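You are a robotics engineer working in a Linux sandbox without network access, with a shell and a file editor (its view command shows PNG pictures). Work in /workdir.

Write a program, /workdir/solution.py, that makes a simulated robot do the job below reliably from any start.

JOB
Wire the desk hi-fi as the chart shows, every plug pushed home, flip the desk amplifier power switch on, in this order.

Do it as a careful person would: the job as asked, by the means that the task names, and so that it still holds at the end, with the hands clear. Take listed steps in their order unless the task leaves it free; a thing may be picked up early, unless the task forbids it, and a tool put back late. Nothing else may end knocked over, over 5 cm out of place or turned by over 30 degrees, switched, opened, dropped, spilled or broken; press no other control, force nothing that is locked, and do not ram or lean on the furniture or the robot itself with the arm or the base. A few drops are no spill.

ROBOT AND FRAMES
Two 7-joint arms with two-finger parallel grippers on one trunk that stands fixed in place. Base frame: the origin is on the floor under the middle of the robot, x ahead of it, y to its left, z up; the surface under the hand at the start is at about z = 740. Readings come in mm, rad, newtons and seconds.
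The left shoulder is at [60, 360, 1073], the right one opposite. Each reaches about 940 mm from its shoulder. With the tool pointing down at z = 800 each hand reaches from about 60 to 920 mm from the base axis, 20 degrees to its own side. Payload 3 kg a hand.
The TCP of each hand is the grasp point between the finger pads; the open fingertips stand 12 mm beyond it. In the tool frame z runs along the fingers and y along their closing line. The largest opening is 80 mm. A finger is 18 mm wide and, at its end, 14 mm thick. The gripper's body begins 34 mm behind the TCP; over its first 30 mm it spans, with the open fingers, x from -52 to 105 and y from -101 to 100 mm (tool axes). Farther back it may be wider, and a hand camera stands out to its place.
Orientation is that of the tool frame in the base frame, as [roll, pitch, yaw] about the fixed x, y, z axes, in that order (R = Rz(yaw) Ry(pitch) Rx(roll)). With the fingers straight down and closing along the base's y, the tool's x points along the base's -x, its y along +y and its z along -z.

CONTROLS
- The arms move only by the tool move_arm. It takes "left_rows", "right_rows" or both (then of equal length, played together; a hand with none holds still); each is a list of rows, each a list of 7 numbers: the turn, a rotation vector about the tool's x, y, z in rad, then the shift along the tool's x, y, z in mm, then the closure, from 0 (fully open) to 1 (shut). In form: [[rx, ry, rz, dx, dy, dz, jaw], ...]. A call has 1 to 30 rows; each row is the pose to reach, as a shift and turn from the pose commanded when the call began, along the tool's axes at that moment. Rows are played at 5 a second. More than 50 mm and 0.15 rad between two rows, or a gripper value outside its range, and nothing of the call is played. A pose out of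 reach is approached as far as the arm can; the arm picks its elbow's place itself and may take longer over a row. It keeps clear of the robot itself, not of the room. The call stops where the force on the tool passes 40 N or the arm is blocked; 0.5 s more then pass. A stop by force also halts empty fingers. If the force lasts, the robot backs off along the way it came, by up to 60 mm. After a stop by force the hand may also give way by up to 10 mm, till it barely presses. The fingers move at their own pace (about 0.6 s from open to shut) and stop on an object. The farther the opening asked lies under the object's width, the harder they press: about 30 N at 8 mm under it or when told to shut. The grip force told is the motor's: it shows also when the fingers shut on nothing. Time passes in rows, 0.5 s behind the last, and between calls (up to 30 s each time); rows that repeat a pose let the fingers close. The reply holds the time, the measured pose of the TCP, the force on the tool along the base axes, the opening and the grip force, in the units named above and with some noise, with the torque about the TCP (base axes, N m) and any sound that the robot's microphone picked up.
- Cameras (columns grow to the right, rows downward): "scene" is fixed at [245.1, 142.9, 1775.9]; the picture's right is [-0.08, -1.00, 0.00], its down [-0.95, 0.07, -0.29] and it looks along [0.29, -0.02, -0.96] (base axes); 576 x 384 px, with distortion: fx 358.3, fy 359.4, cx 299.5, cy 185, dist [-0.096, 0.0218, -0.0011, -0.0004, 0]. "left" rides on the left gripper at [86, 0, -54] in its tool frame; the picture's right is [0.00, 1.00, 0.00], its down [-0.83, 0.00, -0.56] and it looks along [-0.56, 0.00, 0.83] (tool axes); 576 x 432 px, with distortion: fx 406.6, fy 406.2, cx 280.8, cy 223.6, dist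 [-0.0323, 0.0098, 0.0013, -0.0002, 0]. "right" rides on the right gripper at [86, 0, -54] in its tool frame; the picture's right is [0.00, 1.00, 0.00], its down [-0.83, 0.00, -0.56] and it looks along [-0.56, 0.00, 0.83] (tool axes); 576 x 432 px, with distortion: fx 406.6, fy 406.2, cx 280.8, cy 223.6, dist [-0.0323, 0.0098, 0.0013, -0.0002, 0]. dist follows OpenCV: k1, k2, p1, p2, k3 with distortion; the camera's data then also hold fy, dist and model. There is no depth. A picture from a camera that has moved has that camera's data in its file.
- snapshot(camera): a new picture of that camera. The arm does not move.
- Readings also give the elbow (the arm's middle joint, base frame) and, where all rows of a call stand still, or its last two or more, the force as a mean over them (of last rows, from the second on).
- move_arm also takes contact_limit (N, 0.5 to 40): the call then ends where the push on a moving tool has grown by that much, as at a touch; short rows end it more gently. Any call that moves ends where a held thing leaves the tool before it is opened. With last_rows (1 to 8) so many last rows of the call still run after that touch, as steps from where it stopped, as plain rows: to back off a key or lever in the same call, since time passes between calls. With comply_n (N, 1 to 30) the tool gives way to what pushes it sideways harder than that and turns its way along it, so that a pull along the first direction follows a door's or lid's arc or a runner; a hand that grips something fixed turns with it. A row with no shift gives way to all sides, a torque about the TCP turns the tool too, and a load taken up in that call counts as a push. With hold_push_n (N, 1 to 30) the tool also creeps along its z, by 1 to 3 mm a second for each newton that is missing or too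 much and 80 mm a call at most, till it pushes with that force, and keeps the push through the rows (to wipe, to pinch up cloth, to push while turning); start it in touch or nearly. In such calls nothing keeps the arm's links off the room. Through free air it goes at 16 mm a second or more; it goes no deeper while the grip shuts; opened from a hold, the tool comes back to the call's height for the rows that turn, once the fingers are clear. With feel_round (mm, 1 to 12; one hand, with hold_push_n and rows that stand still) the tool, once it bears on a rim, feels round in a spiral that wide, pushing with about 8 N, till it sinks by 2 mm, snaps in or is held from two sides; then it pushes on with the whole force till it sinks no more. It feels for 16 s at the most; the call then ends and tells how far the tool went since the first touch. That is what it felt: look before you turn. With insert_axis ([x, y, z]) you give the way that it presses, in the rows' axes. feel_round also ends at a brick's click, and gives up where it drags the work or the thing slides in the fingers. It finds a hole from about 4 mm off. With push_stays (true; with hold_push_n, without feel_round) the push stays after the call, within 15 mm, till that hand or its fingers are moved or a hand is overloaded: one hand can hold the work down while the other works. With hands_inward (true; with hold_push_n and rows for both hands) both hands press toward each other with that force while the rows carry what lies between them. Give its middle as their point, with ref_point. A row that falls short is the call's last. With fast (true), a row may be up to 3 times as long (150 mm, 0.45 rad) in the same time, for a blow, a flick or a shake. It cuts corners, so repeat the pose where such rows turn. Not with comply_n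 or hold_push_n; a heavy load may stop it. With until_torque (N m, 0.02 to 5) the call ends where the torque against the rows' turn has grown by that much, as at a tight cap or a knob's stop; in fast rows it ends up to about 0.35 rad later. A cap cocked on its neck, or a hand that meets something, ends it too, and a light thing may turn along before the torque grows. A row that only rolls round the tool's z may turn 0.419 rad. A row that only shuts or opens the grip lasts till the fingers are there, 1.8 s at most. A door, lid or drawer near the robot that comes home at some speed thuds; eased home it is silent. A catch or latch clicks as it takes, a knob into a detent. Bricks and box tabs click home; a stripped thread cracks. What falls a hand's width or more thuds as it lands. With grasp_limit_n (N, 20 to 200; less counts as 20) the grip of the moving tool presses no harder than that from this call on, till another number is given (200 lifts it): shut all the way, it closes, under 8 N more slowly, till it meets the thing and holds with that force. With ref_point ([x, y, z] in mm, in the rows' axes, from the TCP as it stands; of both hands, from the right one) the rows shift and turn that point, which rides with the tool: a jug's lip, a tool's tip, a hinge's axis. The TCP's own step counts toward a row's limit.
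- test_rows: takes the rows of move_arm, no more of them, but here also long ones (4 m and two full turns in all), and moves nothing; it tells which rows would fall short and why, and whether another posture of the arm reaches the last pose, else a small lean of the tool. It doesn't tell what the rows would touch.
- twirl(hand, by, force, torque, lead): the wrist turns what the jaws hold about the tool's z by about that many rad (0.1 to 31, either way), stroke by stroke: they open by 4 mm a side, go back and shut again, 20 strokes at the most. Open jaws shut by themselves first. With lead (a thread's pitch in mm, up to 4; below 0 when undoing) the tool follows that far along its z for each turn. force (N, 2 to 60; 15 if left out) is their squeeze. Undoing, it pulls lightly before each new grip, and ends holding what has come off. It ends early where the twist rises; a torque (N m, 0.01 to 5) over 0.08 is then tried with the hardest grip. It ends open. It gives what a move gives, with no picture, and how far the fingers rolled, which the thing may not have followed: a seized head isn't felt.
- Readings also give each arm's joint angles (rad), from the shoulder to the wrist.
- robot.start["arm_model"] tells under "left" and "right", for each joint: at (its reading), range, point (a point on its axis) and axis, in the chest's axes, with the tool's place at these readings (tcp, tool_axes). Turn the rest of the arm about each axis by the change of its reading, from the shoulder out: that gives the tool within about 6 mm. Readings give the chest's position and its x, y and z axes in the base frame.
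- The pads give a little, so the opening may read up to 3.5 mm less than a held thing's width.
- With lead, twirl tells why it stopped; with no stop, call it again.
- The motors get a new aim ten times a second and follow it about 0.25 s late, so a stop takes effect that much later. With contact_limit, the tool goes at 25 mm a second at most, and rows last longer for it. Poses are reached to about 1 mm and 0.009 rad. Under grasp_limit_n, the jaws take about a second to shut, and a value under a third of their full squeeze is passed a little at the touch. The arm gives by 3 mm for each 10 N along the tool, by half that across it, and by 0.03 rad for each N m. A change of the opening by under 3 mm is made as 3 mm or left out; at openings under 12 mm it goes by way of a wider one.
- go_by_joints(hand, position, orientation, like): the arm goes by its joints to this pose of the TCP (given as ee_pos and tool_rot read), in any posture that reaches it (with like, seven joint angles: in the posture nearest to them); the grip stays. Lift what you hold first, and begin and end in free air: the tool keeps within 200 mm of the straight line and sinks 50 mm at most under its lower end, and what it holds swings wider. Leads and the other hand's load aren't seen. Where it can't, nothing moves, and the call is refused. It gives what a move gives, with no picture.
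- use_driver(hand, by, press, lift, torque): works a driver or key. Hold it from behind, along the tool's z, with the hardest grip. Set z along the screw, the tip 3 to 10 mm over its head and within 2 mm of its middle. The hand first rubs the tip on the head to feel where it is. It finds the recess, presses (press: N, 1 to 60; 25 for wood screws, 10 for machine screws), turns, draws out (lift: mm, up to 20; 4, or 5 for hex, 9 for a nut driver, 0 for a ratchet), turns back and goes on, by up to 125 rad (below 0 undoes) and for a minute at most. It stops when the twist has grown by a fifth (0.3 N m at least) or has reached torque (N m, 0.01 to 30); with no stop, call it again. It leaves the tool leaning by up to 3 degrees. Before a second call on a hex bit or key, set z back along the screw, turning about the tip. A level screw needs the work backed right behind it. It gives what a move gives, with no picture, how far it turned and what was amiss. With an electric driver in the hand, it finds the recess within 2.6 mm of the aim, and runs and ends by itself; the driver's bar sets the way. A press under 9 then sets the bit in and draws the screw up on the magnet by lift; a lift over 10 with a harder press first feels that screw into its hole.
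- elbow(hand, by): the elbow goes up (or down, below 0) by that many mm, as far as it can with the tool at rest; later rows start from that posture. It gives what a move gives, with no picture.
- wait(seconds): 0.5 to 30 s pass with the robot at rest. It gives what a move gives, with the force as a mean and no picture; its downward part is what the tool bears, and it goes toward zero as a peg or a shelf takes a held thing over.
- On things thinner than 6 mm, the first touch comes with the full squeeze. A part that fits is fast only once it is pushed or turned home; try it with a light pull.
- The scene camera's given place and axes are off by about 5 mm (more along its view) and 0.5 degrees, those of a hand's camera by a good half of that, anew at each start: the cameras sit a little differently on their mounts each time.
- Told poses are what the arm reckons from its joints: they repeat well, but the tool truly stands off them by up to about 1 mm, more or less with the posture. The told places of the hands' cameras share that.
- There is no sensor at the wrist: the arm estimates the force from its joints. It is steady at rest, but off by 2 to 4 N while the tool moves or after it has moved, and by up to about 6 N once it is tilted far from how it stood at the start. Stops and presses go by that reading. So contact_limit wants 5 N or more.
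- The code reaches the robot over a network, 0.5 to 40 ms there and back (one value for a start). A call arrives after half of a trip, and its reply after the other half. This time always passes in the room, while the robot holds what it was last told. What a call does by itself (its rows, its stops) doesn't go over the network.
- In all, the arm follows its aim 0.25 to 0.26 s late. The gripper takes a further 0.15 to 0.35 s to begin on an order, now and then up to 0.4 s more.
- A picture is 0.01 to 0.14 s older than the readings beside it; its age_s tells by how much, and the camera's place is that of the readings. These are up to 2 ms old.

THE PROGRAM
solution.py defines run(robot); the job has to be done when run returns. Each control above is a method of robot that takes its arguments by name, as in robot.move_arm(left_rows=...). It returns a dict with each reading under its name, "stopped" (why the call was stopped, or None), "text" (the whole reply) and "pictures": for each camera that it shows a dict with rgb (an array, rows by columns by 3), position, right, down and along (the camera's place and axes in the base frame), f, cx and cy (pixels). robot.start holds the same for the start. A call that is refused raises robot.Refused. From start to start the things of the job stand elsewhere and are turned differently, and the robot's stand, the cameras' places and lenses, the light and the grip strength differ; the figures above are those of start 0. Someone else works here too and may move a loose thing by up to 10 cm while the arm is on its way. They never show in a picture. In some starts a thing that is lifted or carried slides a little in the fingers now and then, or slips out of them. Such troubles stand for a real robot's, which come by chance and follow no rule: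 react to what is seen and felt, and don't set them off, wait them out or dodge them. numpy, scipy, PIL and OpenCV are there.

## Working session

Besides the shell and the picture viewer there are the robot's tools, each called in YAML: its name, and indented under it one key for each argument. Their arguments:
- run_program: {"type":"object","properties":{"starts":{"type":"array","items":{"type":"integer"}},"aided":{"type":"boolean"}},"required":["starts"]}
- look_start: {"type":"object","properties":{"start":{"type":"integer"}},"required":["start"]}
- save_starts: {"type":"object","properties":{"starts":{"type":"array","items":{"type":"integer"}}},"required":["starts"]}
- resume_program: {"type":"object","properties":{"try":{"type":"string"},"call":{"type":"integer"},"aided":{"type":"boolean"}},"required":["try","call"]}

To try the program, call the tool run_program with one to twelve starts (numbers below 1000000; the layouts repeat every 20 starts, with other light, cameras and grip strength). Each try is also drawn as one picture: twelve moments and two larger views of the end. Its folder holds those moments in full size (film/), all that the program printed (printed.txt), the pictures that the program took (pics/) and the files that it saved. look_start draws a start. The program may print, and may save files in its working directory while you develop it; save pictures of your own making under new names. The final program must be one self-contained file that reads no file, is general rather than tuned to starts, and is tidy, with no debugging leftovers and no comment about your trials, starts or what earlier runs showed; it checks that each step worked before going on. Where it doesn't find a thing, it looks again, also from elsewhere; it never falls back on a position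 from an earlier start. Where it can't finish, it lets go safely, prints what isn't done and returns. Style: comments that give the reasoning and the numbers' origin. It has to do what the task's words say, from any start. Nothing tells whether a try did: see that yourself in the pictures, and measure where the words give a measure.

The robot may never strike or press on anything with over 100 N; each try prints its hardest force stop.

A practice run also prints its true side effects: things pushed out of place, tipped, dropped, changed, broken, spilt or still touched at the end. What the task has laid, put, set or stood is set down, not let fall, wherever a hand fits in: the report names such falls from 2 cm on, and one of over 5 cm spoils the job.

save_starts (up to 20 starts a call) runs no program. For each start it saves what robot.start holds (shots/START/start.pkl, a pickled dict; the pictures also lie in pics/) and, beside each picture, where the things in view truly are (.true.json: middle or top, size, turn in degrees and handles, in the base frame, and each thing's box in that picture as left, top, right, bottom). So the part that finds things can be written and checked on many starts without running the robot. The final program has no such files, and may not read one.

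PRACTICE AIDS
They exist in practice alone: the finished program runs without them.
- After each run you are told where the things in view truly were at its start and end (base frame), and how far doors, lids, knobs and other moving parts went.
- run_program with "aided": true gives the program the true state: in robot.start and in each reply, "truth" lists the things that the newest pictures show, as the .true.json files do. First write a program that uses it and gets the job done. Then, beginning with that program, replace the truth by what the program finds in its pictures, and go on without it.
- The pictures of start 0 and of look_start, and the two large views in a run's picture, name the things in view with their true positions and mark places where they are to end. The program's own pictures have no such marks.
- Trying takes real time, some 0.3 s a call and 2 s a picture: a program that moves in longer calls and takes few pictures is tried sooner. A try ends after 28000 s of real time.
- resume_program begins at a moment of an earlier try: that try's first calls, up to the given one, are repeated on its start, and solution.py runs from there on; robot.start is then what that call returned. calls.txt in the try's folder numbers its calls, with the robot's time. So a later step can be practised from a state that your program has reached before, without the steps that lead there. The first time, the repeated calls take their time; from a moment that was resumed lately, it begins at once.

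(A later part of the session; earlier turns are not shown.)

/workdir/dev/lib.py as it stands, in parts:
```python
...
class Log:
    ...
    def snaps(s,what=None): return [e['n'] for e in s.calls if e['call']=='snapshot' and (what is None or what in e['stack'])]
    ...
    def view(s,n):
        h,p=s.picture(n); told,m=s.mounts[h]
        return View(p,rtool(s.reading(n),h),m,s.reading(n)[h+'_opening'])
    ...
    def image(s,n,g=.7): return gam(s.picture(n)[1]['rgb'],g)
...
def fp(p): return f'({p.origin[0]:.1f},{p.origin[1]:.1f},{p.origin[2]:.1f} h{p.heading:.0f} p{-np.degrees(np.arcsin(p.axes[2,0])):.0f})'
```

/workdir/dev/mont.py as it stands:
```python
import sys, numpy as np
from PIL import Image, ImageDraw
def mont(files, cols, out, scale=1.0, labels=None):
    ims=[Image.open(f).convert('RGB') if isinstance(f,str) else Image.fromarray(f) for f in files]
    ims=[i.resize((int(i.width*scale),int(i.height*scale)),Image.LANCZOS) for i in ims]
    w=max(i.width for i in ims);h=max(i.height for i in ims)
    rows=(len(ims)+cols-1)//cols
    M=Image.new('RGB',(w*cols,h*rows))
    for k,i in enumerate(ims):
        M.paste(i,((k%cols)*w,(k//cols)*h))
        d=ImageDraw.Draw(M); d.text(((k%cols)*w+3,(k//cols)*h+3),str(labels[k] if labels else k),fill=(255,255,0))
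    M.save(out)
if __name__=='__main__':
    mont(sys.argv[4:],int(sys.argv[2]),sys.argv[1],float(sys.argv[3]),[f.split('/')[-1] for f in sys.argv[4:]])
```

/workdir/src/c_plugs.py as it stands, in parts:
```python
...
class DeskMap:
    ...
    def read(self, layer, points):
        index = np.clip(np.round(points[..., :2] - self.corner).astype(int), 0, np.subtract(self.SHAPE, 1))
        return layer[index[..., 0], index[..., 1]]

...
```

```bash
cd /workdir && cat src/b_see.py src/c_plugs.py
```

```text
# ---------------------------------------------------------------------------------------
# Seeing
# ---------------------------------------------------------------------------------------

def to_pixels(picture, points):
    """Points in the camera's frame -> column and row, by OpenCV's lens model."""
    depth = np.maximum(points[..., 2], 1.0)
    x, y = points[..., 0] / depth, points[..., 1] / depth
    k1, k2, p1, p2, k3 = picture.get('dist', np.zeros(5))
    r2 = np.minimum(x * x + y * y, 2.0)
    gain = 1 + r2 * (k1 + r2 * (k2 + r2 * k3))
    u = x * gain + 2 * p1 * x * y + p2 * (r2 + 2 * x * x)
    v = y * gain + p1 * (r2 + 2 * y * y) + 2 * p2 * x * y
    return np.stack([picture['f'] * u + picture['cx'],
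                     picture.get('fy', picture['f']) * v + picture['cy']], -1)


def sample(image, pixels):
    """The image at fractional pixels; NaN outside it."""
    flat = pixels.reshape(-1, 2).astype(np.float32)
    rows = np.resize(flat, (-(-len(flat) // 1024), 1024, 2))    # remap limits each side
    values = cv2.remap(image, rows, None, cv2.INTER_LINEAR, borderValue=[np.nan] * 4)
    channels = image.shape[2:]
    return values.reshape(-1, *channels)[:len(flat)].reshape(*pixels.shape[:-1], *channels)


def search(score, spans, steps):
    """The best parameters within +-spans, and their score: a full grid, then finer ones."""
    steps = np.array(steps, float)
    trials = grid(*[np.arange(-span, span + step / 2, step) for span, step in zip(spans, steps)])
    for _ in range(5):
        scores = score(trials)
        best = trials[scores.argmax()]
        steps = steps / 2
        trials = best + grid(*[(0, -1, 1)] * len(steps)) * steps
    return best, float(scores.max())


def finger_points(opening, side):
    """Corners of one finger in the tool frame: 14 thick at the pad, 26 from 20 behind the TCP."""
    return np.array([(x, side * (opening / 2 + y), z) for x in (-8.75, 8.75)
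                     for z, thickness in ((12.2, 14), (-5, 15), (-20, 26), (-34, 26))
                     for y in (0, thickness)])


def pad_edges(opening):
    """Points on the outline of the black finger pads, their tangents, and the pads' middles."""
    # Straight pieces of one pad's outline, y counted from its gripping face; point counts.
    pieces = [((6.3, 1.5, 11.71), (6.3, 8.0, 11.71), 8), ((8.75, 9.38, 8.5), (8.75, 9.43, -4.5), 8),
              ((7.0, 8.03, -5.7), (-6.0, 8.08, -5.7), 8), ((-9.32, 0.26, 5.5), (-9.32, 0.26, 9.0), 3),
              ((-5.5, 0.26, 12.56), (-3.0, 0.26, 12.56), 3)]
    points = np.vstack([np.linspace(a, b, n) for a, b, n in pieces]) + [0, opening / 2, 0]
    tangents = np.vstack([np.tile(np.subtract(b, a), (n, 1)) for a, b, n in pieces])
    middles = np.tile([0, opening / 2 + 4, 3], (len(points), 1))
    return [np.vstack([part, part * [1, -1, 1]]) for part in (points, tangents, middles)]


def image_normals(project, points, tangents):
    along = project(points + 0.01 * tangents) - project(points)
    return along[..., ::-1] * [1, -1] / np.linalg.norm(along, axis=-1, keepdims=True)


def calibrate_mount(picture, told, opening):
    """The camera's true pose in the tool frame, from the pads against the desk; else None.

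    The told mount is off by some 3 mm and 0.25 degrees, too much for a 4.5 mm hole.
    """
    def mount(error):
        return Pose(told.origin + error[:3], Rotation.from_rotvec(error[3:]).as_matrix() @ told.axes)

    def project(points, error=np.zeros(6)):
        return to_pixels(picture, mount(error).inverse()(points))

    def contrast(pixels, reach):
        return np.nan_to_num(sample(grey, pixels + reach * normals) - sample(grey, pixels - reach * normals))

    grey = cv2.GaussianBlur(picture['rgb'].mean(2, dtype=np.float32), (0, 0), 0.8)
    points, tangents, middles = pad_edges(opening)
    normals = image_normals(project, points, tangents)
    normals *= np.sign(((project(points) - project(middles)) * normals).sum(1))[:, None]
    shift, _ = search(lambda shifts: np.clip(contrast(project(points - shifts[:, None]), 2), -30, 30).sum(1),
                      (10, 10, 10), (0.7, 0.7, 0.7))
    error, spread = np.r_[shift, 0, 0, 0], np.array([3, 3, 3, 0.003, 0.003, 0.003])
    for reach in (4, 2, 2):
        # The edge lies at the middle of the brightness step along each normal.
        offsets = np.arange(-reach, reach + 0.05, 0.1)[:, None]
        steps = contrast(project(points, error) + offsets[..., None] * normals, 1)
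        peak = offsets[steps.argmax(0), 0]
        weights = np.clip(steps - 0.6 * steps.max(0), 0, None) * (abs(offsets - peak) < 2.5) + 1e-9
        edges = project(points, error) + ((weights * offsets).sum(0) / weights.sum(0))[:, None] * normals
        good = (steps.max(0) > 6) & (abs(peak) < reach - 0.05) & (edges[:, 1] < len(grey) - 5)
        fit = least_squares(
            lambda e: np.r_[((project(points, e) - edges) * normals).sum(1)[good] / 0.3, e / spread],
            error, loss='soft_l1', x_scale=spread)
        error = fit.x
    # Good edges fit to 0.15 px; 30 points are both pads' two longest pieces.
    return mount(error) if (abs(fit.fun[:-6]) < 1.5).sum() >= 30 else None


class View:
    """A hand camera's picture, with the fingers blanked out (NaN).

    tone holds log(red/green), log(blue/green) and log brightness, each less that of the
    cream desk, which takes out the light's and the camera's colour cast.
    """

    def __init__(self, picture, tool, mount, opening):
        self.picture, self.tool, self.camera = picture, tool, tool @ mount
        self.rgb = cv2.GaussianBlur(picture['rgb'].astype(np.float32), (0, 0), 0.8)
        log = np.log(self.rgb + 4)
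        tone = np.dstack([log[..., 0] - log[..., 1], log[..., 2] - log[..., 1], log.mean(2)])
        near_half = tone[:len(tone) // 2:2, ::2].reshape(-1, 3)
        cream = np.hypot(near_half[:, 0] - 0.12, near_half[:, 1] + 0.25) < 0.15
        self.tone = tone - np.median(near_half[cream] if cream.any() else near_half, 0)
        fingers = np.zeros(log.shape[:2], np.uint8)
        for side in (-1, 1):
            corners = self.project(tool(finger_points(opening + 1, side)))
            cv2.fillConvexPoly(fingers, cv2.convexHull(corners.round().astype(np.int32)), 1)
        self.rgb[fingers > 0] = self.tone[fingers > 0] = np.nan

    def project(self, points):
        return to_pixels(self.picture, self.camera.inverse()(points))

    def tone_at(self, points):
        return sample(self.tone, self.project(points))

    def cast(self, points, height):
        """Where the lines of sight through points reach that height."""
        rays = np.asarray(points) - self.camera.origin
        return self.camera.origin + rays * ((height - self.camera.origin[2]) / rays[..., 2:])

    def edge_score(self, points, normals, groups):
        """How well outlines (trials x points x 3) lie on colour steps.

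        Steps are averaged within each group before taking their size, so that grain cancels,
        and the root keeps one strong edge from outvoting several faint ones.
        """
        pixels = self.project(points)
        steps = np.nan_to_num(sample(self.rgb, pixels + 1.2 * normals) - sample(self.rgb, pixels - 1.2 * normals))
        members = (groups == np.unique(groups)[:, None]).astype(np.float32)
        sizes = members.sum(1)
        means = np.linalg.norm((members / sizes[:, None]) @ steps, axis=-1)
        return np.sqrt(means + 1) @ sizes


def likeness(tone, colour):
    """0..1: how much tones look like that material.

    The bounds lie about half way between the materials' tones: red (1.1, 0), orange
    (0.55, -0.6), brass (0.17, -0.55), green (-0.7, -0.3), blue (-0.4, 0.7), white
    (-0.04, 0.11, brighter than the desk by 0.2), black (darker than the desk by 1.3).
    """
    red, blue, light = np.moveaxis(np.nan_to_num(tone), -1, 0)
    if colour == 'red':
        return ramp(red, 0.4, 0.7) * ramp(blue, -0.38, -0.22)
    if colour == 'orange':
        return ramp(red, 0.25, 0.4) * ramp(blue, -0.18, -0.33) * ramp(red, 0.95, 0.8)
    if colour == 'brass':
        return ramp(blue, -0.12, -0.3) * ramp(red, 0.45, 0.3) * ramp(red, -0.1, 0.0)
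    if colour == 'green':
        return ramp(red, -0.2, -0.4) * ramp(blue, 0.1, -0.05)
    if colour == 'blue':
        return ramp(blue, 0.25, 0.45)
    if colour == 'white':
        return ramp(blue, 0.03, 0.07) * ramp(light, -0.08, 0.08) * ramp(red, -0.25, -0.15)
    return ramp(light, -0.6, -1.0) * ramp(abs(red), 0.55, 0.3)


SOCKET_MISFIT = 0.55       # a true socket stays under this; bare faces and loose plugs are above


def socket_pattern(box_type, colour):
    """A socket's patches as (points in its frame, tone), tones as on the shaded face.

    A phono socket is a coloured ring, 18 across, round a brass one of 10. A speaker socket
    is a coloured field of 42 x 22 with a black (left) and a red disc of 13.
    """
    paint = {'orange': (0.48, -0.75, -0.68), 'red': (0.9, -0.23, -0.93), 'white': (-0.02, 0.05, 0.05),
             'blue': (-0.37, 0.64, -0.75), 'green': (-0.65, -0.42, -1.0)}[colour]
    if KINDS[colour] is PHONO:
        patches = [(circle(6.8, 6)[:3], paint), (circle(6.8, 6)[3:], paint),
                   (circle(3.0, 4), (0.18, -0.3, -0.4)), ([(14, 0), (-14, 0), (0, -14)], box_type.tone)]
    else:
        patches = [([(18.5, 7), (18.5, -7), (0, 7)], paint), ([(-18.5, 7), (-18.5, -7), (0, -7)], paint),
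                   (circle(4.3, 4) - [9.5, 0], (0.75, 0.04, -0.9)), (circle(4.3, 4) + [9.5, 0], (-0.07, 0.08, -1.33)),
                   ([(27, 0), (-27, 0), (12, -16), (-12, -16)], box_type.tone)]
    return [(np.insert(np.array(points, float), 0, 0, axis=1), np.array(tone)) for points, tone in patches]


def socket_misfit(view, box_type, colour, places, axes=np.eye(3)):
    """0..1 for each place: how unlike that socket it looks (NaN if out of sight)."""
    misfits = []
    for points, tone in socket_pattern(box_type, colour):
        seen = view.tone_at(places[:, None] + points @ axes.T).mean(1)
        # Blur and gloss wash a hue out by up to a third; shade moves the brightness by 0.5.
        spread = np.r_[0.16 + 0.35 * abs(tone[:2]), 0.5]
        misfits.append(1 - np.exp(-0.5 * (((seen - tone) / spread) ** 2).sum(1)))
    return np.mean(misfits, 0)


def find_box(views, name, colours, others):
    """A box's pose to about 5 mm, by these sockets of it in views from afar; else None."""
    box_type = BOX_TYPES[name]
    xs, ys = np.arange(480, 900, 2), np.arange(-640, 760, 2)        # as far as the hands reach
    places = grid(xs, ys, [SOCKET_HEIGHT])
    taken = np.zeros(len(ys), bool)
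    for other in others:
        taken |= abs(ys - other.pose.origin[1]) < other.type.width / 2 + 40
    maps = {}
    for colour in colours:
        misfit = np.fmin.reduce([socket_misfit(view, box_type, colour, places) for view in views])
        maps[colour] = np.nan_to_num(misfit, nan=1.0).reshape(len(xs), len(ys))
    least, pose = SOCKET_MISFIT, None
    for heading in range(-12, 13, 2) if len(colours) > 1 else [0]:
        cells = {colour: ahead(heading + 90)[:2] * box_type.sockets[colour] / 2 for colour in colours}
        misfit = np.mean([np.roll(maps[colour], -cells[colour].round().astype(int), (0, 1)) for colour in colours], 0)
        misfit[:, taken] = 1.0
        i, j = np.unravel_index(misfit.argmin(), misfit.shape)
        if misfit[i, j] < least:
            least, pose = misfit[i, j], Pose([xs[i], ys[j], SOCKET_HEIGHT], turn(heading))
    return pose


def socket_outline(colour):
    """Points, tangents and edge groups of a socket's rings, in its frame."""
    rings = [(0, 2.25), (0, 5), (0, 8.5)] if KINDS[colour] is PHONO else \
        [(y, radius) for y in BANANA.pins for radius in (3.2, 6.5)]
    unit = circle(1, 20)
    points = np.vstack([unit * radius + [y, 0] for y, radius in rings])
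    tangents = np.tile(unit[:, ::-1] * [-1, 1], (len(rings), 1))
    return np.insert(points, 0, 0, 1), np.insert(tangents, 0, 0, 1), np.arange(len(points)) // len(unit)


def socket_is_open(view, colour, socket):
    """Whether its middle shows: a phono socket's dark hole, a speaker socket's red disc."""
    def ring(radius, y=0.0):
        return np.median(view.tone_at(socket(np.insert(circle(radius, 8) + [y, 0], 0, 0, 1))), 0)

    if KINDS[colour] is PHONO:
        return ring(3.6)[2] - ring(0.8)[2] > 0.2
    return likeness(ring(4.8, BANANA.pins[0]), 'red') > 0.3


def measure_socket(view, box, colour):
    """The box's pose as fitted to one empty socket and the face's foot; None if not there."""
    def with_heading(socket):
        """Turn the socket's frame along the shadow's edge, seen some 4 before the face's foot."""
        half = box.type.width / 2 - 8
        ys = np.arange(-half, half, 2.5) - box.type.sockets[colour]
        points, left = socket(grid([-4], ys, [FACE_FOOT - SOCKET_HEIGHT])), socket.axes[:, 1]
        normals = image_normals(view.project, points, left)

        def score(trials):
            inward = trials[:, :1] - np.tan(np.radians(trials[:, 1:])) * ys
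            return view.edge_score(points + inward[..., None] * socket.axes[:, 0], normals, np.arange(len(ys)) // 10)

        (_, angle), _ = search(score, (6, 14), (0.5, 0.5))
        return Pose(socket.origin, turn(socket.heading + angle))

    def with_place(socket, span):
        points, tangents, groups = socket_outline(colour)
        points, tangents = socket(points), tangents @ socket.axes.T
        normals = image_normals(view.project, points, tangents)
        shift, _ = search(lambda trials: view.edge_score(points + np.insert(trials, 2, 0, 1)[:, None], normals, groups),
                          (span, span), (0.5, 0.5))
        return socket.shifted(np.r_[shift, 0])

    socket = box.socket(colour)
    places = socket.origin + grid(np.arange(-16, 17), np.arange(-16, 17), [0])
    misfit = np.nan_to_num(socket_misfit(view, box.type, colour, places, socket.axes), nan=1.0)
    if misfit.min() > SOCKET_MISFIT:
        return None
    socket = with_place(Pose(places[misfit.argmin()], socket.axes), 3.5)
    socket = with_place(with_heading(socket), 1.0)
    if not socket_is_open(view, colour, socket):
        return None
    return socket @ Pose([0, -box.type.sockets[colour], 0])


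def plug_parts(kind):
    """A plug's convex parts as corner points: strain relief, body, then the brass."""
    def turned(*profile, y=0.0):
        return np.vstack([np.insert(circle(radius, 16) + [y, 0], 0, x, 1) for x, radius in profile])

    relief = turned((-kind.reach, 2.9), (kind.rear, kind.relief))
    if kind is PHONO:
        body = turned((kind.rear, 5.5), (kind.rear + 2, 6.9), (kind.front - 1, 6.9), (kind.front, 6.2))
        return [relief, body, turned((kind.front, 5.5), (kind.seat, 5.5)), turned((kind.seat, 1.6), (kind.reach, 1.6))]
    corners = grid((kind.rear + 1.5, kind.front - 1.5), (-14.5, 14.5), (-5.5, 5.5))      # rounded by 1.5
    body = (corners[:, None] + 1.5 * np.vstack([np.eye(3), -np.eye(3)])).reshape(-1, 3)
    return [relief, body, *[turned((kind.front, 2), (kind.reach, 2), y=y) for y in kind.pins]]


def plug_outline(view, kind, pose):
    """The outlines of a plug's parts that show in the view: points in its frame, normals, groups."""
    parts = plug_parts(kind)
    eye = pose.inverse()(view.camera.origin)
    points, normals, groups, nearer = [], [], [], []
    for index in sorted(range(len(parts)), key=lambda i: np.linalg.norm(parts[i].mean(0) - eye)):
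        pixels = view.project(pose(parts[index])).astype(np.float32)
        hull = cv2.convexHull(pixels, returnPoints=False)[:, 0]
        for a, b in zip(hull, np.roll(hull, -1)):
            du, dv = pixels[b] - pixels[a]
            length = np.hypot(du, dv)
            count = int(np.ceil(length / 3))
            for share in (np.arange(count) + 0.5) / max(count, 1):
                pixel = (pixels[a] + share * (pixels[b] - pixels[a])).tolist()
                if all(cv2.pointPolygonTest(other, pixel, True) < -1 for other in nearer):
                    points.append(parts[index][a] + share * (parts[index][b] - parts[index][a]))
                    normals.append((dv / length, -du / length))
                    groups.append(8 * index + round(np.arctan2(dv, du) * 4 / np.pi) % 8)
        nearer.append(pixels[hull])
    return np.array(points), np.array(normals), np.array(groups)


def fit_plug(view, colour, pose, spans, steps, doubts=np.inf):
    """The plug's pose near the given one, by its outlines; None if no such plug shows there.

    spans and steps are for x, y, z, heading and pitch in the plug's frame. A change by one
    of its doubts must pay for itself with 1 % more score.
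    """
    kind = KINDS[colour]
    free = np.flatnonzero(spans)

    def changes(trials):
        full = np.zeros((len(trials), 5))
        full[:, free] = trials
        return full

    def score(trials):
        change = changes(trials)
        turns = Rotation.from_euler('ZY', change[:, 3:], degrees=True).as_matrix()
        placed = pose(points @ turns.transpose(0, 2, 1) + change[:, None, :3])
        return view.edge_score(placed, normals, groups) / (1 + 0.01 * ((change / doubts) ** 2).sum(1))

    points, normals, groups = plug_outline(view, kind, pose)
    change = changes(search(score, np.array(spans)[free], np.array(steps)[free])[0][None])[0]
    pose = pose @ Pose(change[:3], turn(*change[3:]))
    return pose if plug_shows(view, colour, pose) else None


def has_colours(colour, body, relief):
    """Whether the first tones have the lead's colour and the second are a black strain relief's."""
    if np.isnan(body[:, 0]).mean() > 0.5 or np.isnan(relief[:, 0]).mean() > 0.5:
        return False
    body, relief = np.nanmedian(body, 0), np.nanmedian(relief, 0)
    if colour == 'white':       # in the hand's shade it is no brighter than the desk, only still neutral
        return bool(np.hypot(body[0], body[1] - 0.05) < 0.2 and body[2] - relief[2] > 0.7)
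    return bool(likeness(body, colour) > 0.4 and likeness(relief, 'black') > 0.4)


def plug_shows(view, colour, pose):
    kind = KINDS[colour]
    across = np.linspace(-1, 1, 5) * (kind.width / 2 - 3.5)
    body = view.tone_at(pose(grid(np.linspace(kind.rear + 3, kind.front - 3, 5), across, [5.5])))
    relief = view.tone_at(pose(grid((kind.rear - 5, kind.rear - 3), (-1.5, 0, 1.5), [3.0])))
    return has_colours(colour, body, relief)


def fit_held_plug(view, colour, pose):
    """A held plug's pose, given the one it has if it lay flat and has not slid; else None.

    The pads fix its side and heading, and from behind a slide along its axis hardly shows.
    That leaves its height and pitch, which the upper halves of four rims tell.
    """
    kind = KINDS[colour]
    arc = circle(1, 36)[3:16]
    rises = np.arange(-14, 14.01, 0.1)

    def rim(x, section, brighter=0):
        """For each rise: how sharp a step (of that sign, going outwards) lies there, and its row."""
        points = pose(np.insert(section, 0, x, 1))
        normals = image_normals(view.project, points, np.insert(np.gradient(section, axis=0), 0, 0, 1) @ pose.axes.T)
        normals *= np.sign(normals[len(arc) // 2, 1])       # the picture is upside down
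        pixels = view.project(points + rises[:, None, None] * pose.axes[:, 2])
        steps = np.nan_to_num(sample(view.rgb, pixels + 1.2 * normals) - sample(view.rgb, pixels - 1.2 * normals))
        size = np.sqrt(1 + np.linalg.norm(np.clip(brighter * steps.mean(1), 0, None) if brighter else steps.mean(1), axis=1))
        # The glossy top mirrors the room in soft streaks, which must not count.
        sharpness = size - (np.roll(size, 9) + np.roll(size, -9)) / 2
        at = middles + slopes * x
        return np.interp(at, rises, sharpness), np.interp(at, rises, pixels[:, len(arc) // 2, 1])

    middles, slopes = grid(np.arange(-7, 7.01, 0.1), np.arange(-0.35, 0.351, 0.005)).T
    top = arc * 6.9 if kind is PHONO else np.c_[arc[:, 0] * 13, np.full(len(arc), 6.9)]
    cord, _ = rim(-kind.reach, arc * 2.5, -1)
    relief, _ = rim(kind.rear, arc * kind.relief, 1)
    rear, rear_row = rim(kind.rear + 1.3, top)
    front, front_row = rim(kind.front - 1, top)
    front[front_row < rear_row + 4] = 0.5        # hidden behind the rear rim, if the plug points down
    best = (cord + relief + rear + front - 0.05 * middles ** 2 - 10 * slopes ** 2).argmax()
    middle, slope = middles[best], slopes[best]
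    seen = pose @ Pose([0, 0, middle], turn(0, -np.degrees(np.arctan(slope))))
    face = view.tone_at(seen(np.insert(arc[2:-2] * 5.6, 0, kind.rear, 1)))
    black = view.tone_at(seen(np.insert(arc[2:-2] * 3.5, 0, kind.rear - 3, 1)))
    if not has_colours(colour, face, black):
        return None
    # Its lower end lay on the desk, which is known better than camera and arm measure (to 1.5).
    return seen.shifted(-np.clip(middle + min(slope * kind.rear, slope * kind.front), -1.5, 1.0) * pose.axes[:, 2])


class DeskMap:
    """What a view from above shows in front of the boxes, on a 1 mm grid."""

    SHAPE = (360, 520)      # a little more than the camera sees from the look-down pose

    def __init__(self, view, boxes):
        self.view, self.boxes = view, boxes
        self.corner = np.round(view.camera.origin[:2] - (170, 260))
        self.cells = grid(*map(np.arange, self.SHAPE)).reshape(*self.SHAPE, 2) + self.corner
        points = np.insert(self.cells, 2, LYING, axis=2)
        tone = view.tone_at(points)
        for box in boxes.values():
            inside = box.pose.inverse()(points)
            tone[(inside[..., 0] > -1) & (abs(inside[..., 1]) < box.type.width / 2 + 30)] = np.nan
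        self.unseen = np.isnan(tone[..., 0])
        tone = np.nan_to_num(tone)
        # Brightness counts against the desk near by, since the arms throw wide soft shadows.
        light = np.clip(tone[..., 2] * 64 + 160, 0, 255).astype(np.uint8)
        tone[..., 2] -= np.where(self.unseen, 0, (cv2.medianBlur(light, 61) - 160.0) / 64)
        self.looks = {name: likeness(tone, name) for name in (*KINDS, 'brass', 'black')}
        self.leads = {}
        for colour in KINDS:
            _, labels, stats, _ = cv2.connectedComponentsWithStats((self.looks[colour] > 0.5).astype(np.uint8))
            self.leads[colour] = (labels > 0) & (stats[labels, cv2.CC_STAT_AREA] >= 20)    # less is grain

    def read(self, layer, points):
        index = np.clip(np.round(points[..., :2] - self.corner).astype(int), 0, np.subtract(self.SHAPE, 1))
        return layer[index[..., 0], index[..., 1]]

    def plugs(self, colour):
        """Poses of the loose plugs of one colour."""
        kind, own = KINDS[colour], self.looks[colour]
        half, along = kind.width / 2, np.linspace(kind.rear + 2.5, kind.front - 2.5, 6)
        template = [(0.4, own, grid(along, np.linspace(2 - half, half - 2, 5))),
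                    (-0.4, own, grid(along, (-half - 3.5, half + 3.5))),
                    (0.3, self.looks['black'], grid(np.linspace(2 - kind.reach, kind.rear - 2.5, 4), (-1.5, 0, 1.5))),
                    (0.15, self.looks['brass'], grid(np.linspace(kind.front + 3, kind.reach - 3, 5), kind.pins)),
                    (0.15, own, grid(-kind.reach - np.arange(3, 9, 2), [0]))]
        # A cord, 4.5 thick, fills under half of a square of 11.
        places = self.cells[::2, ::2][cv2.blur(own, (11, 11))[::2, ::2] > 0.5][:8000]
        headings = np.arange(-180, 180, 5)
        scores = np.array([sum(weight * self.read(layer, places[:, None] + points @ turn(heading)[:2, :2].T).mean(1)
                               for weight, layer, points in template) for heading in headings])
        seated = [self.view.cast(box.filled[colour].origin, LYING)[:2]
                  for box in self.boxes.values() if colour in box.filled]
        for place in seated:
            scores[:, np.linalg.norm(places - place, axis=1) < 9] = 0
        found = []
        # A plug in full sight scores about 0.9, one with a cord across it 0.7.
        while scores.size and scores.max() > 0.5 and len(found) + len(seated) < 2:
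            i, j = np.unravel_index(scores.argmax(), scores.shape)
            scores[:, np.linalg.norm(places - places[j], axis=1) < kind.width] = 0
            rough = Pose([*places[j], LYING], turn(headings[i]))
            found.append(fit_plug(self.view, colour, rough, (3, 2, 0, 8, 0), (0.7, 0.7, 1, 2, 1)) or rough)
        return found
```

```bash
cd /workdir && cat src/d_plan.py; cat dev/build.py; cat dev/lib.py; cat dev/rep.py; ls dev runs
```

```text
# ---------------------------------------------------------------------------------------
# Planning
# ---------------------------------------------------------------------------------------

HOVER = DESK + 60.0         # TCP height at which fingers and a held plug pass over all cords
LOW_TIPS = 0.8              # fingertips this far over the desk hold a plug well below its axis
HIGH_TIPS = 5.3             # ... and this far over it they pass over a lying cord (4.5 to 5 thick)

# The hand without its fingers, in the tool frame.
HAND_HULL = np.vstack([
    *[grid((-x, x), np.linspace(-100, 100, 21), [z]) for x, z in ((16.4, -34), (23, -60), (31, -90))],  # body
    grid([-52], (-16, 0, 16), (-45.5, -65, -85)),                                   # case on its front
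    *[grid([x], (-22, 0, 22), [z]) for x, z in ((78, -63), (98, -49), (112, -69))],     # camera
    *[np.insert(circle(50, 16), 2, z, 1) for z in (-107, -140, -180)]])             # wrist

# firm: the plug will sit straight and deep enough in the fingers to be pushed home.
Grasp = namedtuple('Grasp', 'cost tool opening firm')


def hand_points(opening, load=()):
    return np.vstack([HAND_HULL, finger_points(opening, 1), finger_points(opening, -1), *load])


def clearance(boxes, points):
    """Least distance of points (... x n x 3) from the boxes and the plugs in them."""
    least = np.full(points.shape[:-2], np.inf)
    for box in boxes.values():
        x, y, _ = np.moveaxis(box.pose.inverse()(points), -1, 0)
        for x0, x1, y0, y1, height in box.blocks():
            outside = np.maximum.reduce([x0 - x, x - x1, y0 - y, y - y1, points[..., 2] - DESK - height])
            least = np.minimum(least, outside.min(-1))
    return least


def between(a, b, shares):
    """Poses along the straight way from a to b."""
    turning = Rotation.from_matrix(a.axes.T @ b.axes).as_rotvec()
    return [Pose(a.origin + share * (b.origin - a.origin), a.axes @ Rotation.from_rotvec(share * turning).as_matrix())
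            for share in shares]


def distances(a, b):
    """Shift in mm and turn in rad between two poses."""
    return np.linalg.norm(b.origin - a.origin), Rotation.from_matrix(a.axes.T @ b.axes).magnitude()


def route(boxes, start, goal, points):
    """Poses that take the points (tool frame) to the goal: straight, else round by the front."""
    def room(poses):
        return clearance(boxes, np.array([pose(points) for pose in poses])).min()

    def detour(back_first, back_last, rise):
        height = max(start.origin[2], goal.origin[2]) + rise
        first, last = start.shifted([-back_first, 0, 0]), goal.shifted([-back_last, 0, 0])
        return [first, first.shifted(UP * (height - first.origin[2])),
                last.shifted(UP * (height - last.origin[2])), last, goal]

    def ways():
        yield [goal]
        backs = (0, 25, 60, 120)
        for choice in sorted(itertools.product(backs, backs, (0, 40, 150)), key=sum):
            yield detour(*choice)

    wanted = min(10.0, room([start]), room([goal])) - 0.5       # 10 covers the arm's lag in bends
    best, best_room = None, -np.inf
    for way in ways():
        legs = [(a, b, distances(a, b)) for a, b in zip([start] + way, way)]
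        way_room = min(room(between(a, b, np.linspace(0, 1, 2 + int(shift / 8 + turning / 0.08))))
                       for a, b, (shift, turning) in legs)
        if way_room > best_room:
            best, best_room = [b for _, b, (shift, turning) in legs if shift > 0.01 or turning > 1e-4], way_room
        if best_room >= wanted:
            break
    return best


def gripping_pose(plug, along, tilt, skew=0.0, tips=LOW_TIPS):
    """The tool about a lying plug, its lowest fingertip corner `tips` over the desk."""
    x, y, _ = plug([along, 0, 0])
    drop = 12.3 * np.cos(np.radians(tilt)) + 8.75 * abs(np.sin(np.radians(tilt)))
    return tool_pose([x, y, DESK + tips + drop], plug.heading + skew, tilt)


def plug_footprint(kind):
    """Points 1 apart that fill a plug as seen from above."""
    points = grid(np.arange(-kind.reach, kind.reach + 0.1), np.arange(-kind.width / 2, kind.width / 2 + 0.1), [0])
    x, y, _ = points.T
    on_pin = np.any([abs(y - pin) <= 2 for pin in kind.pins], 0)
    return points[np.where(x < kind.rear, abs(y) <= 4, (x <= kind.seat) | on_pin)]


class Clutter:
    """How much room the other things on the desk leave round one plug."""

    def __init__(self, desk, colour, plug):
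        self.desk = desk
        own = np.zeros(desk.SHAPE, np.uint8)
        index = np.clip(np.round(plug(plug_footprint(KINDS[colour]))[:, :2] - desk.corner).astype(int),
                        0, np.subtract(desk.SHAPE, 1))
        own[index[:, 0], index[:, 1]] = 1
        wide = cv2.dilate(own, np.ones((9, 9))) > 0     # a plug 14 high, seen aslant, looks larger
        brass = cv2.morphologyEx((desk.looks['brass'] > 0.6).astype(np.uint8), cv2.MORPH_OPEN, np.ones((2, 2))) > 0
        others = np.any([lead for name, lead in desk.leads.items() if name != colour], 0)
        # Blurred edges of a plug take on other colours, but only in slivers.
        others &= ~wide | (cv2.morphologyEx(others.astype(np.uint8), cv2.MORPH_OPEN, np.ones((3, 3))) > 0)
        things = others | ((desk.leads[colour] | brass) & ~wide)
        bodies = cv2.morphologyEx(things.astype(np.uint8), cv2.MORPH_OPEN, np.ones((9, 9))) > 0
        self.covered = others & (cv2.erode(own, np.ones((3, 3))) > 0)
        self.to_things = self.distance(things)
        self.to_tall_things = self.distance(bodies | (brass & ~wide) | self.covered)
        self.to_other_leads = self.distance(others | desk.unseen)

    @staticmethod
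    def distance(mask):
        return cv2.distanceTransform((~mask).astype(np.uint8), cv2.DIST_L2, 5)

    def room(self, layer, tool, opening):
        """Free distance round the fingertips and the strip that they sweep in closing."""
        half = opening / 2 + 14.5
        tips = grid(np.linspace(-8.75, 8.75, 7), np.linspace(-half, half, int(half / 1.5)), [12.2])
        return float(self.desk.read(layer, tool(tips)).min())


def plan_grasps(desk, colour, plug, seat):
    """Ways to take a lying plug, best first."""
    kind, clutter = KINDS[colour], Clutter(desk, colour, plug)
    footprint = plug(plug_footprint(kind))
    # Tilted fingers touch some 4 ahead of the TCP, so -8 centres them on a plug's body.
    alongs = (-5.5, -2.5, -9.0, -12.0) if kind is PHONO else (-9.0, -12.0, -15.0, -18.0, -20.0)
    grasps = []
    for along, skew, (tilt, tips) in itertools.product(
            alongs, (0, -10, 10, -20, 20, -32, 32, -45, 45),
            ((kind.tilt, LOW_TIPS), (5.0, HIGH_TIPS), (kind.tilt, HIGH_TIPS))):
        tool = gripping_pose(plug, along, tilt, skew, tips)
        # Centre the jaws on the part of the plug that lies between the pads.
        local = Pose(tool([0, 0, 8]), turn(tool.heading)).inverse()(footprint)
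        across = local[abs(local[:, 0]) < 13, 1]
        tool = tool.shifted(tool.axes[:, 1] * (across.max() + across.min()) / 2)
        seated = seat @ Pose(plug.origin, turn(plug.heading)).inverse() @ gripping_pose(plug, along, tilt)
        firm = (tips == LOW_TIPS and abs(skew) <= (20 if kind is PHONO else 10)
                and clearance(desk.boxes, seated(hand_points(kind.width))) > 2.5)
        for gap, gap_cost in ((8.0, 0), (5.0, 3), (3.0, 8)):
            opening = np.ptp(across) + 2 * gap
            room = clutter.room(clutter.to_things if tips == LOW_TIPS else clutter.to_tall_things, tool, opening)
            if room < 2:
                continue
            room = min(room, clearance(desk.boxes, tool(hand_points(opening))) - 1)
            if room < 2:
                continue
            cost = (gap_cost + 0.4 * abs(skew) + 0.7 * abs(along - alongs[0]) + 25 * np.exp(-room / 4)
                    + (0 if firm else 50) + (0 if tips == LOW_TIPS else 10 + tilt / 2))
            grasps.append(Grasp(cost, tool, opening, firm))
    return sorted(grasps, key=lambda grasp: grasp.cost)


def free_spot(desk, colour, plug, seat):
    """Where to lay a plug so that it can be taken firmly: before its socket, clear of other leads."""
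    kind, clutter = KINDS[colour], Clutter(desk, colour, plug)
    # Within 130 of the face even the shortest cord is slack with its other end plugged in.
    spots = [Pose([*seat([-x, y, 0])[:2], LYING], seat.axes)
             for x, y in grid(np.arange(55, 120, 8), np.arange(-96, 97, 8))]

    def cost(spot):
        room = min(clutter.room(clutter.to_other_leads, gripping_pose(spot, kind.grip, kind.tilt), kind.width + 10),
                   desk.read(clutter.to_other_leads, spot(plug_footprint(kind))).min())
        return 200 * np.exp(-room / 8) + abs(seat.inverse()(spot.origin)[1]) + 0.3 * distances(spot, plug)[0]

    return min(spots, key=cost)


import sys,glob
src=''.join(open(f).read() for f in sorted(glob.glob('/workdir/src/[a-z]_*.py')))
if len(sys.argv)>1 and sys.argv[1]=='final': out=src
else:
    main=open(sys.argv[1]).read() if len(sys.argv)>1 else 'def MAIN(job): job.run()\n'
    out=src+"\n\nQUIET=('look_down','look_at_socket','locate_socket','calibrate','survey','lift','let_go','confirm','connect','insert','check_wiring')\nTRACED=QUIET+('find_plug','choose_grasp','take','set_down','measure_hold','push','sticks_out','flip_switch','press_home','switch_is_on','get_clear','drag')\n"+main+open('/workdir/dev/wrap.py').read()
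compile(out,'solution.py','exec'); open('/workdir/solution.py','w').write(out); print(len(src.split('\n')),'lines')
import sys, glob, pickle, json, re
sys.path.insert(0,'/workdir/dev')
exec(compile(''.join(open(f).read() for f in sorted(glob.glob('/workdir/src/[a-z]_*.py'))),'SRC','exec'))
from mont import mont
_A=np.arcsin(.5627)
NOM=Pose([86,0,-54],np.array([[0,1,0],[-np.cos(_A),0,-np.sin(_A)],[-np.sin(_A),0,np.cos(_A)]]).T)
def rtool(r,h): return Pose(r[h+'_ee_pos'],Rotation.from_euler('xyz',r[h+'_tool_rot']).as_matrix())
TN={'amplifier':'desk amplifier','converter':'desk converter','player':'desk disc player','left speaker':'left desk speaker','right speaker':'right desk speaker'}
def true_boxes(things):
    T={t['name']:t for t in things}; out={}
    for n,k in TN.items():
        if k in T:
            h=T[k]['yaw']+90; o=np.array(T[k]['centre'])-75*ahead(h); o[2]=SOCKET_HEIGHT; out[n]=Pose(o,turn(h))
    sw=T.get('desk amplifier power switch')
    if sw and 'amplifier' not in out:
        h=np.degrees(np.arctan2(-sw['axis'][0],sw['axis'][1])); out['amplifier']=Pose(np.array(sw['pivot'])-turn(h)@SWITCH_PIVOT,turn(h))
    return out
def gam(im,g=.7): return (255*(np.nan_to_num(im).clip(0,255)/255.)**g).astype(np.uint8)
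class Log:
    def __init__(s,run):
        s.dir=sorted(glob.glob(f'/workdir/runs/{run}'))[-1]; L=pickle.load(open(s.dir+'/log.pkl','rb'))
        s.calls=[e for e in L if 'call' in e]; s.events=[e for e in L if 'event' in e]
        s.mounts={h:[Pose(*m[1:]) for m in ms] for h,ms in s.events[-1]['mounts'].items()}
    def reading(s,n,key='left_ee_pos'):
        while key not in s.calls[n]: n-=1
        return s.calls[n]
    def snaps(s,what=None): return [e['n'] for e in s.calls if e['call']=='snapshot' and (what is None or what in e['stack'])]
    def picture(s,n):
        (h,p),=s.calls[n]['pictures'].items(); return h,{**p,'rgb':cv2.imdecode(p['rgb'],1)}
    def view(s,n):
        h,p=s.picture(n); told,m=s.mounts[h]
        return View(p,rtool(s.reading(n),h),m,s.reading(n)[h+'_opening'])
    def boxes(s,n):
        e=[e for e in s.events if e['n']<=n and len(e['boxes'])==5][-1]; B={}
        for k,(p,f) in e['boxes'].items(): B[k]=Box(k,Pose(*p[1:])); B[k].filled={c:Pose(*q[1:]) for c,q in f.items()}
        return B
    def plugs(s,n,colour=''):
        return [(t['name'].split()[0],Pose(t['centre'],turn(t['yaw']+90,90-t['tilt']))) for t in s.calls[n].get('truth',[]) if 'plug' in t['name'] and t['name'].startswith(colour)]
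    def image(s,n,g=.7): return gam(s.picture(n)[1]['rgb'],g)
def unp(x): return Pose(*x[1:]) if isinstance(x,tuple) and x[0]=='pose' else x
def draw(im,v,colour,pose,col=(0,255,255),k=1):
    P=plug_outline(v,KINDS[colour],pose)[0]
    for q in v.project(pose(P)): cv2.circle(im,tuple(((q+.5)*k-.5).round().astype(int).tolist()),0 if k==1 else 1,col,-1)
def fp(p): return f'({p.origin[0]:.1f},{p.origin[1]:.1f},{p.origin[2]:.1f} h{p.heading:.0f} p{-np.degrees(np.arcsin(p.axes[2,0])):.0f})'
def rep(f,a,b,n=1):
    f='/workdir/src/'+[x for x in __import__('os').listdir('/workdir/src') if x.startswith(f)][0]; s=open(f).read()
    assert s.count(a)==n,(f,s.count(a),a[:60]); open(f,'w').write(s.replace(a,b))
def cut(f,a,b,new):
    "replace from marker a up to (not incl.) marker b"
    f='/workdir/src/'+[x for x in __import__('os').listdir('/workdir/src') if x.startswith(f)][0]; s=open(f).read()
    assert s.count(a)==1,(f,s.count(a),a[:60]); i=s.index(a); j=len(s) if b is None else s.index(b,i+1); open(f,'w').write(s[:i]+new+s[j:])
dev:
ba.py
base.py
build.py
cal.pkl
cal.py
geo.py
lib.py
m_sw.py
mont.py
obs.pkl
rep.py
stats.py
wrap.py

runs:
002_start1
003_start0
004_start0
005_start0
005_start13
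005_start15
006_start0
007_start0
008_start101
008_start102
008_start103
008_start104
008_start105
008_start106
008_start107
008_start108
008_start109
008_start110
009_start10
009_start4
010_start0
010_start10
010_start13
```

```bash
cd /workdir && cat dev/wrap.py dev/m_sw.py; cat > /tmp/l.py <<'E'
exec(open('/workdir/dev/lib.py').read())
ims=[]
for r in ('010_start0','010_start10','010_start13'):
    L=Log(r)
    for n in L.snaps('flip_switch'):
        ims.append(L.image(n)); print(r,n,fp(L.view(n).tool))
mont(ims,2,'view/a.png',1)
E
python3 /tmp/l.py
```

```text
# ======== development wrapper ========
import pickle as _pk, time as _tm, traceback as _tb, functools as _ft
_LOG=[]; _OUT=open('trace.txt','w'); _STATE={}
def _say(*a): print(*a,file=_OUT,flush=True)
def _fmt(x):
    if isinstance(x,Pose): return f'P({x.origin[0]:.1f},{x.origin[1]:.1f},{x.origin[2]:.1f} h{x.heading:.0f} p{-np.degrees(np.arcsin(x.axes[2,0])):.0f})'
    if isinstance(x,Box): return x.name
    if isinstance(x,Grasp): return f'G(c{x.cost:.0f} {_fmt(x.tool)} o{x.opening:.0f} firm={x.firm})'
    if isinstance(x,(tuple,list)): return '['+' '.join(_fmt(y) for y in x[:4])+']'
    if isinstance(x,(float,np.floating)): return f'{x:.1f}'
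    if isinstance(x,np.ndarray): return str(x.round(1)) if x.size<5 else '.'
    if isinstance(x,(str,int,bool,np.bool_,type(None))): return str(x)
    return '.'
class _Robot:
    def __init__(s,r): s.r=r; s.start=r.start; s.Refused=r.Refused; s.n=0; s.truth={}
    def __getattr__(s,name):
        def call(**k):
            out=getattr(s.r,name)(**k); s.n+=1
            e={a:b for a,b in out.items() if a!='pictures'}; e['call']=name; e['n']=s.n; e['stack']=list(_STACK)
            e['pictures']={c:{a:(cv2.imencode('.png',b)[1] if a=='rgb' else b) for a,b in p.items()} for c,p in out.get('pictures',{}).items()}
            e['args']={a:b for a,b in k.items() if 'rows' not in a}
            _LOG.append(e)
            if name!='test_rows' and (out.get('stopped') or 'heard' in out['text']):
                extra=[l for l in out['text'].split('\n') if l.startswith(('heard','the '))]
                _say(f'   #{s.n} {_STACK[-1:]} {str(out.get("stopped"))[:150]} {extra}')
            elif name=='test_rows' and not out['text'].startswith('every'): _say(f'   #{s.n} reach: {out["text"][:110]}')
            return out
        return call
_STACK=[]
def _trace(owner,name,quiet=False):
    f=getattr(owner,name)
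    @_ft.wraps(f)
    def g(self,*a,**k):
        _STACK.append(name); n0=_STATE['r'].n
        try: out=f(self,*a,**k)
        except Setback as e: _say(f'#{n0}-{_STATE["r"].n} {name} {" ".join(_fmt(x) for x in a)} !! {e}'); raise
        finally: _STACK.pop()
        if not quiet: _say(f'#{n0}-{_STATE["r"].n} {name} {" ".join(_fmt(x) for x in a)} -> {_fmt(out)}')
        _LOG.append({'event':name,'n':_STATE['r'].n,'args':[_plain(x) for x in a],'out':_plain(out),'side':_STATE['job'].arm.side,
                     'boxes':{n:(_plain(b.pose),{c:_plain(p) for c,p in b.filled.items()}) for n,b in _STATE['job'].boxes.items()},
                     'mounts':{n:(_plain(x.told_mount),_plain(x.mount)) for n,x in _STATE['job'].arms.items()}})
        return out
    setattr(owner,name,g)
def _plain(x):
    if isinstance(x,Pose): return ('pose',x.origin,x.axes)
    if isinstance(x,Box): return x.name
    if isinstance(x,(tuple,list)): return [_plain(y) for y in x]
    return x if isinstance(x,(float,int,str,bool,np.ndarray,np.generic)) else None
for _n in TRACED:
    if hasattr(Job,_n): _trace(Job,_n,_n in QUIET)
def run(robot):
    r=_STATE['r']=_Robot(robot); t0=_tm.time()
    _LOG.append({'call':'start','n':0,'stack':[],**{a:b for a,b in robot.start.items() if a!='pictures'},'pictures':{}})
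    try:
        job=_STATE['job']=Job(r)
        MAIN(job)
    except Exception: print(_tb.format_exc()[-1500:]); _say(_tb.format_exc())
    finally:
        _pk.dump(_LOG,open('log.pkl','wb'))
        print('calls',r.n,'robot time',max(e.get('time',0) for e in _LOG),'real',round(_tm.time()-t0))
def MAIN(job):
    job.step()
    amp=job.boxes['amplifier']
    # weak push first, so that press_home has work to do
    orig=Job.push
    def weak(self,seat,**o):
        if 'press_home' in _STACK: return orig(self,seat,**o)
        arm=self.arm; inward=(arm.pose.axes.T@seat.axes[:,0]).tolist()
        arm.play(arm.rows(arm.pose,[arm.pose]*10),hold_push_n=5,insert_axis=inward,**o); return arm.heard_snap
    Job.push=weak
    for c,b in (('red','amplifier'),('green','right speaker')):
        job.attempt(job.connect,c,job.boxes[b],False) or job.attempt(job.get_clear)
        if c in job.boxes[b].filled: job.sticks_out(c,job.boxes[b])
    job.use(job.arms['right']); job.locate_socket('green',amp)
    job.flip_switch()
    job.arm.travel(job.boxes,tool_pose(amp.pose([-70,-60,110]),amp.pose.heading,0),80); job.arm.view()
010_start0 86 (592.5,-124.9,870.1 h-0 p8)
010_start0 105 (593.1,-124.8,870.0 h-0 p8)
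010_start10 83 (578.7,-224.0,869.8 h-5 p8)
010_start10 102 (578.1,-224.2,870.2 h-5 p8)
010_start13 37 (744.2,-185.2,869.5 h1 p8)
010_start13 56 (743.2,-184.6,870.4 h1 p8)
```

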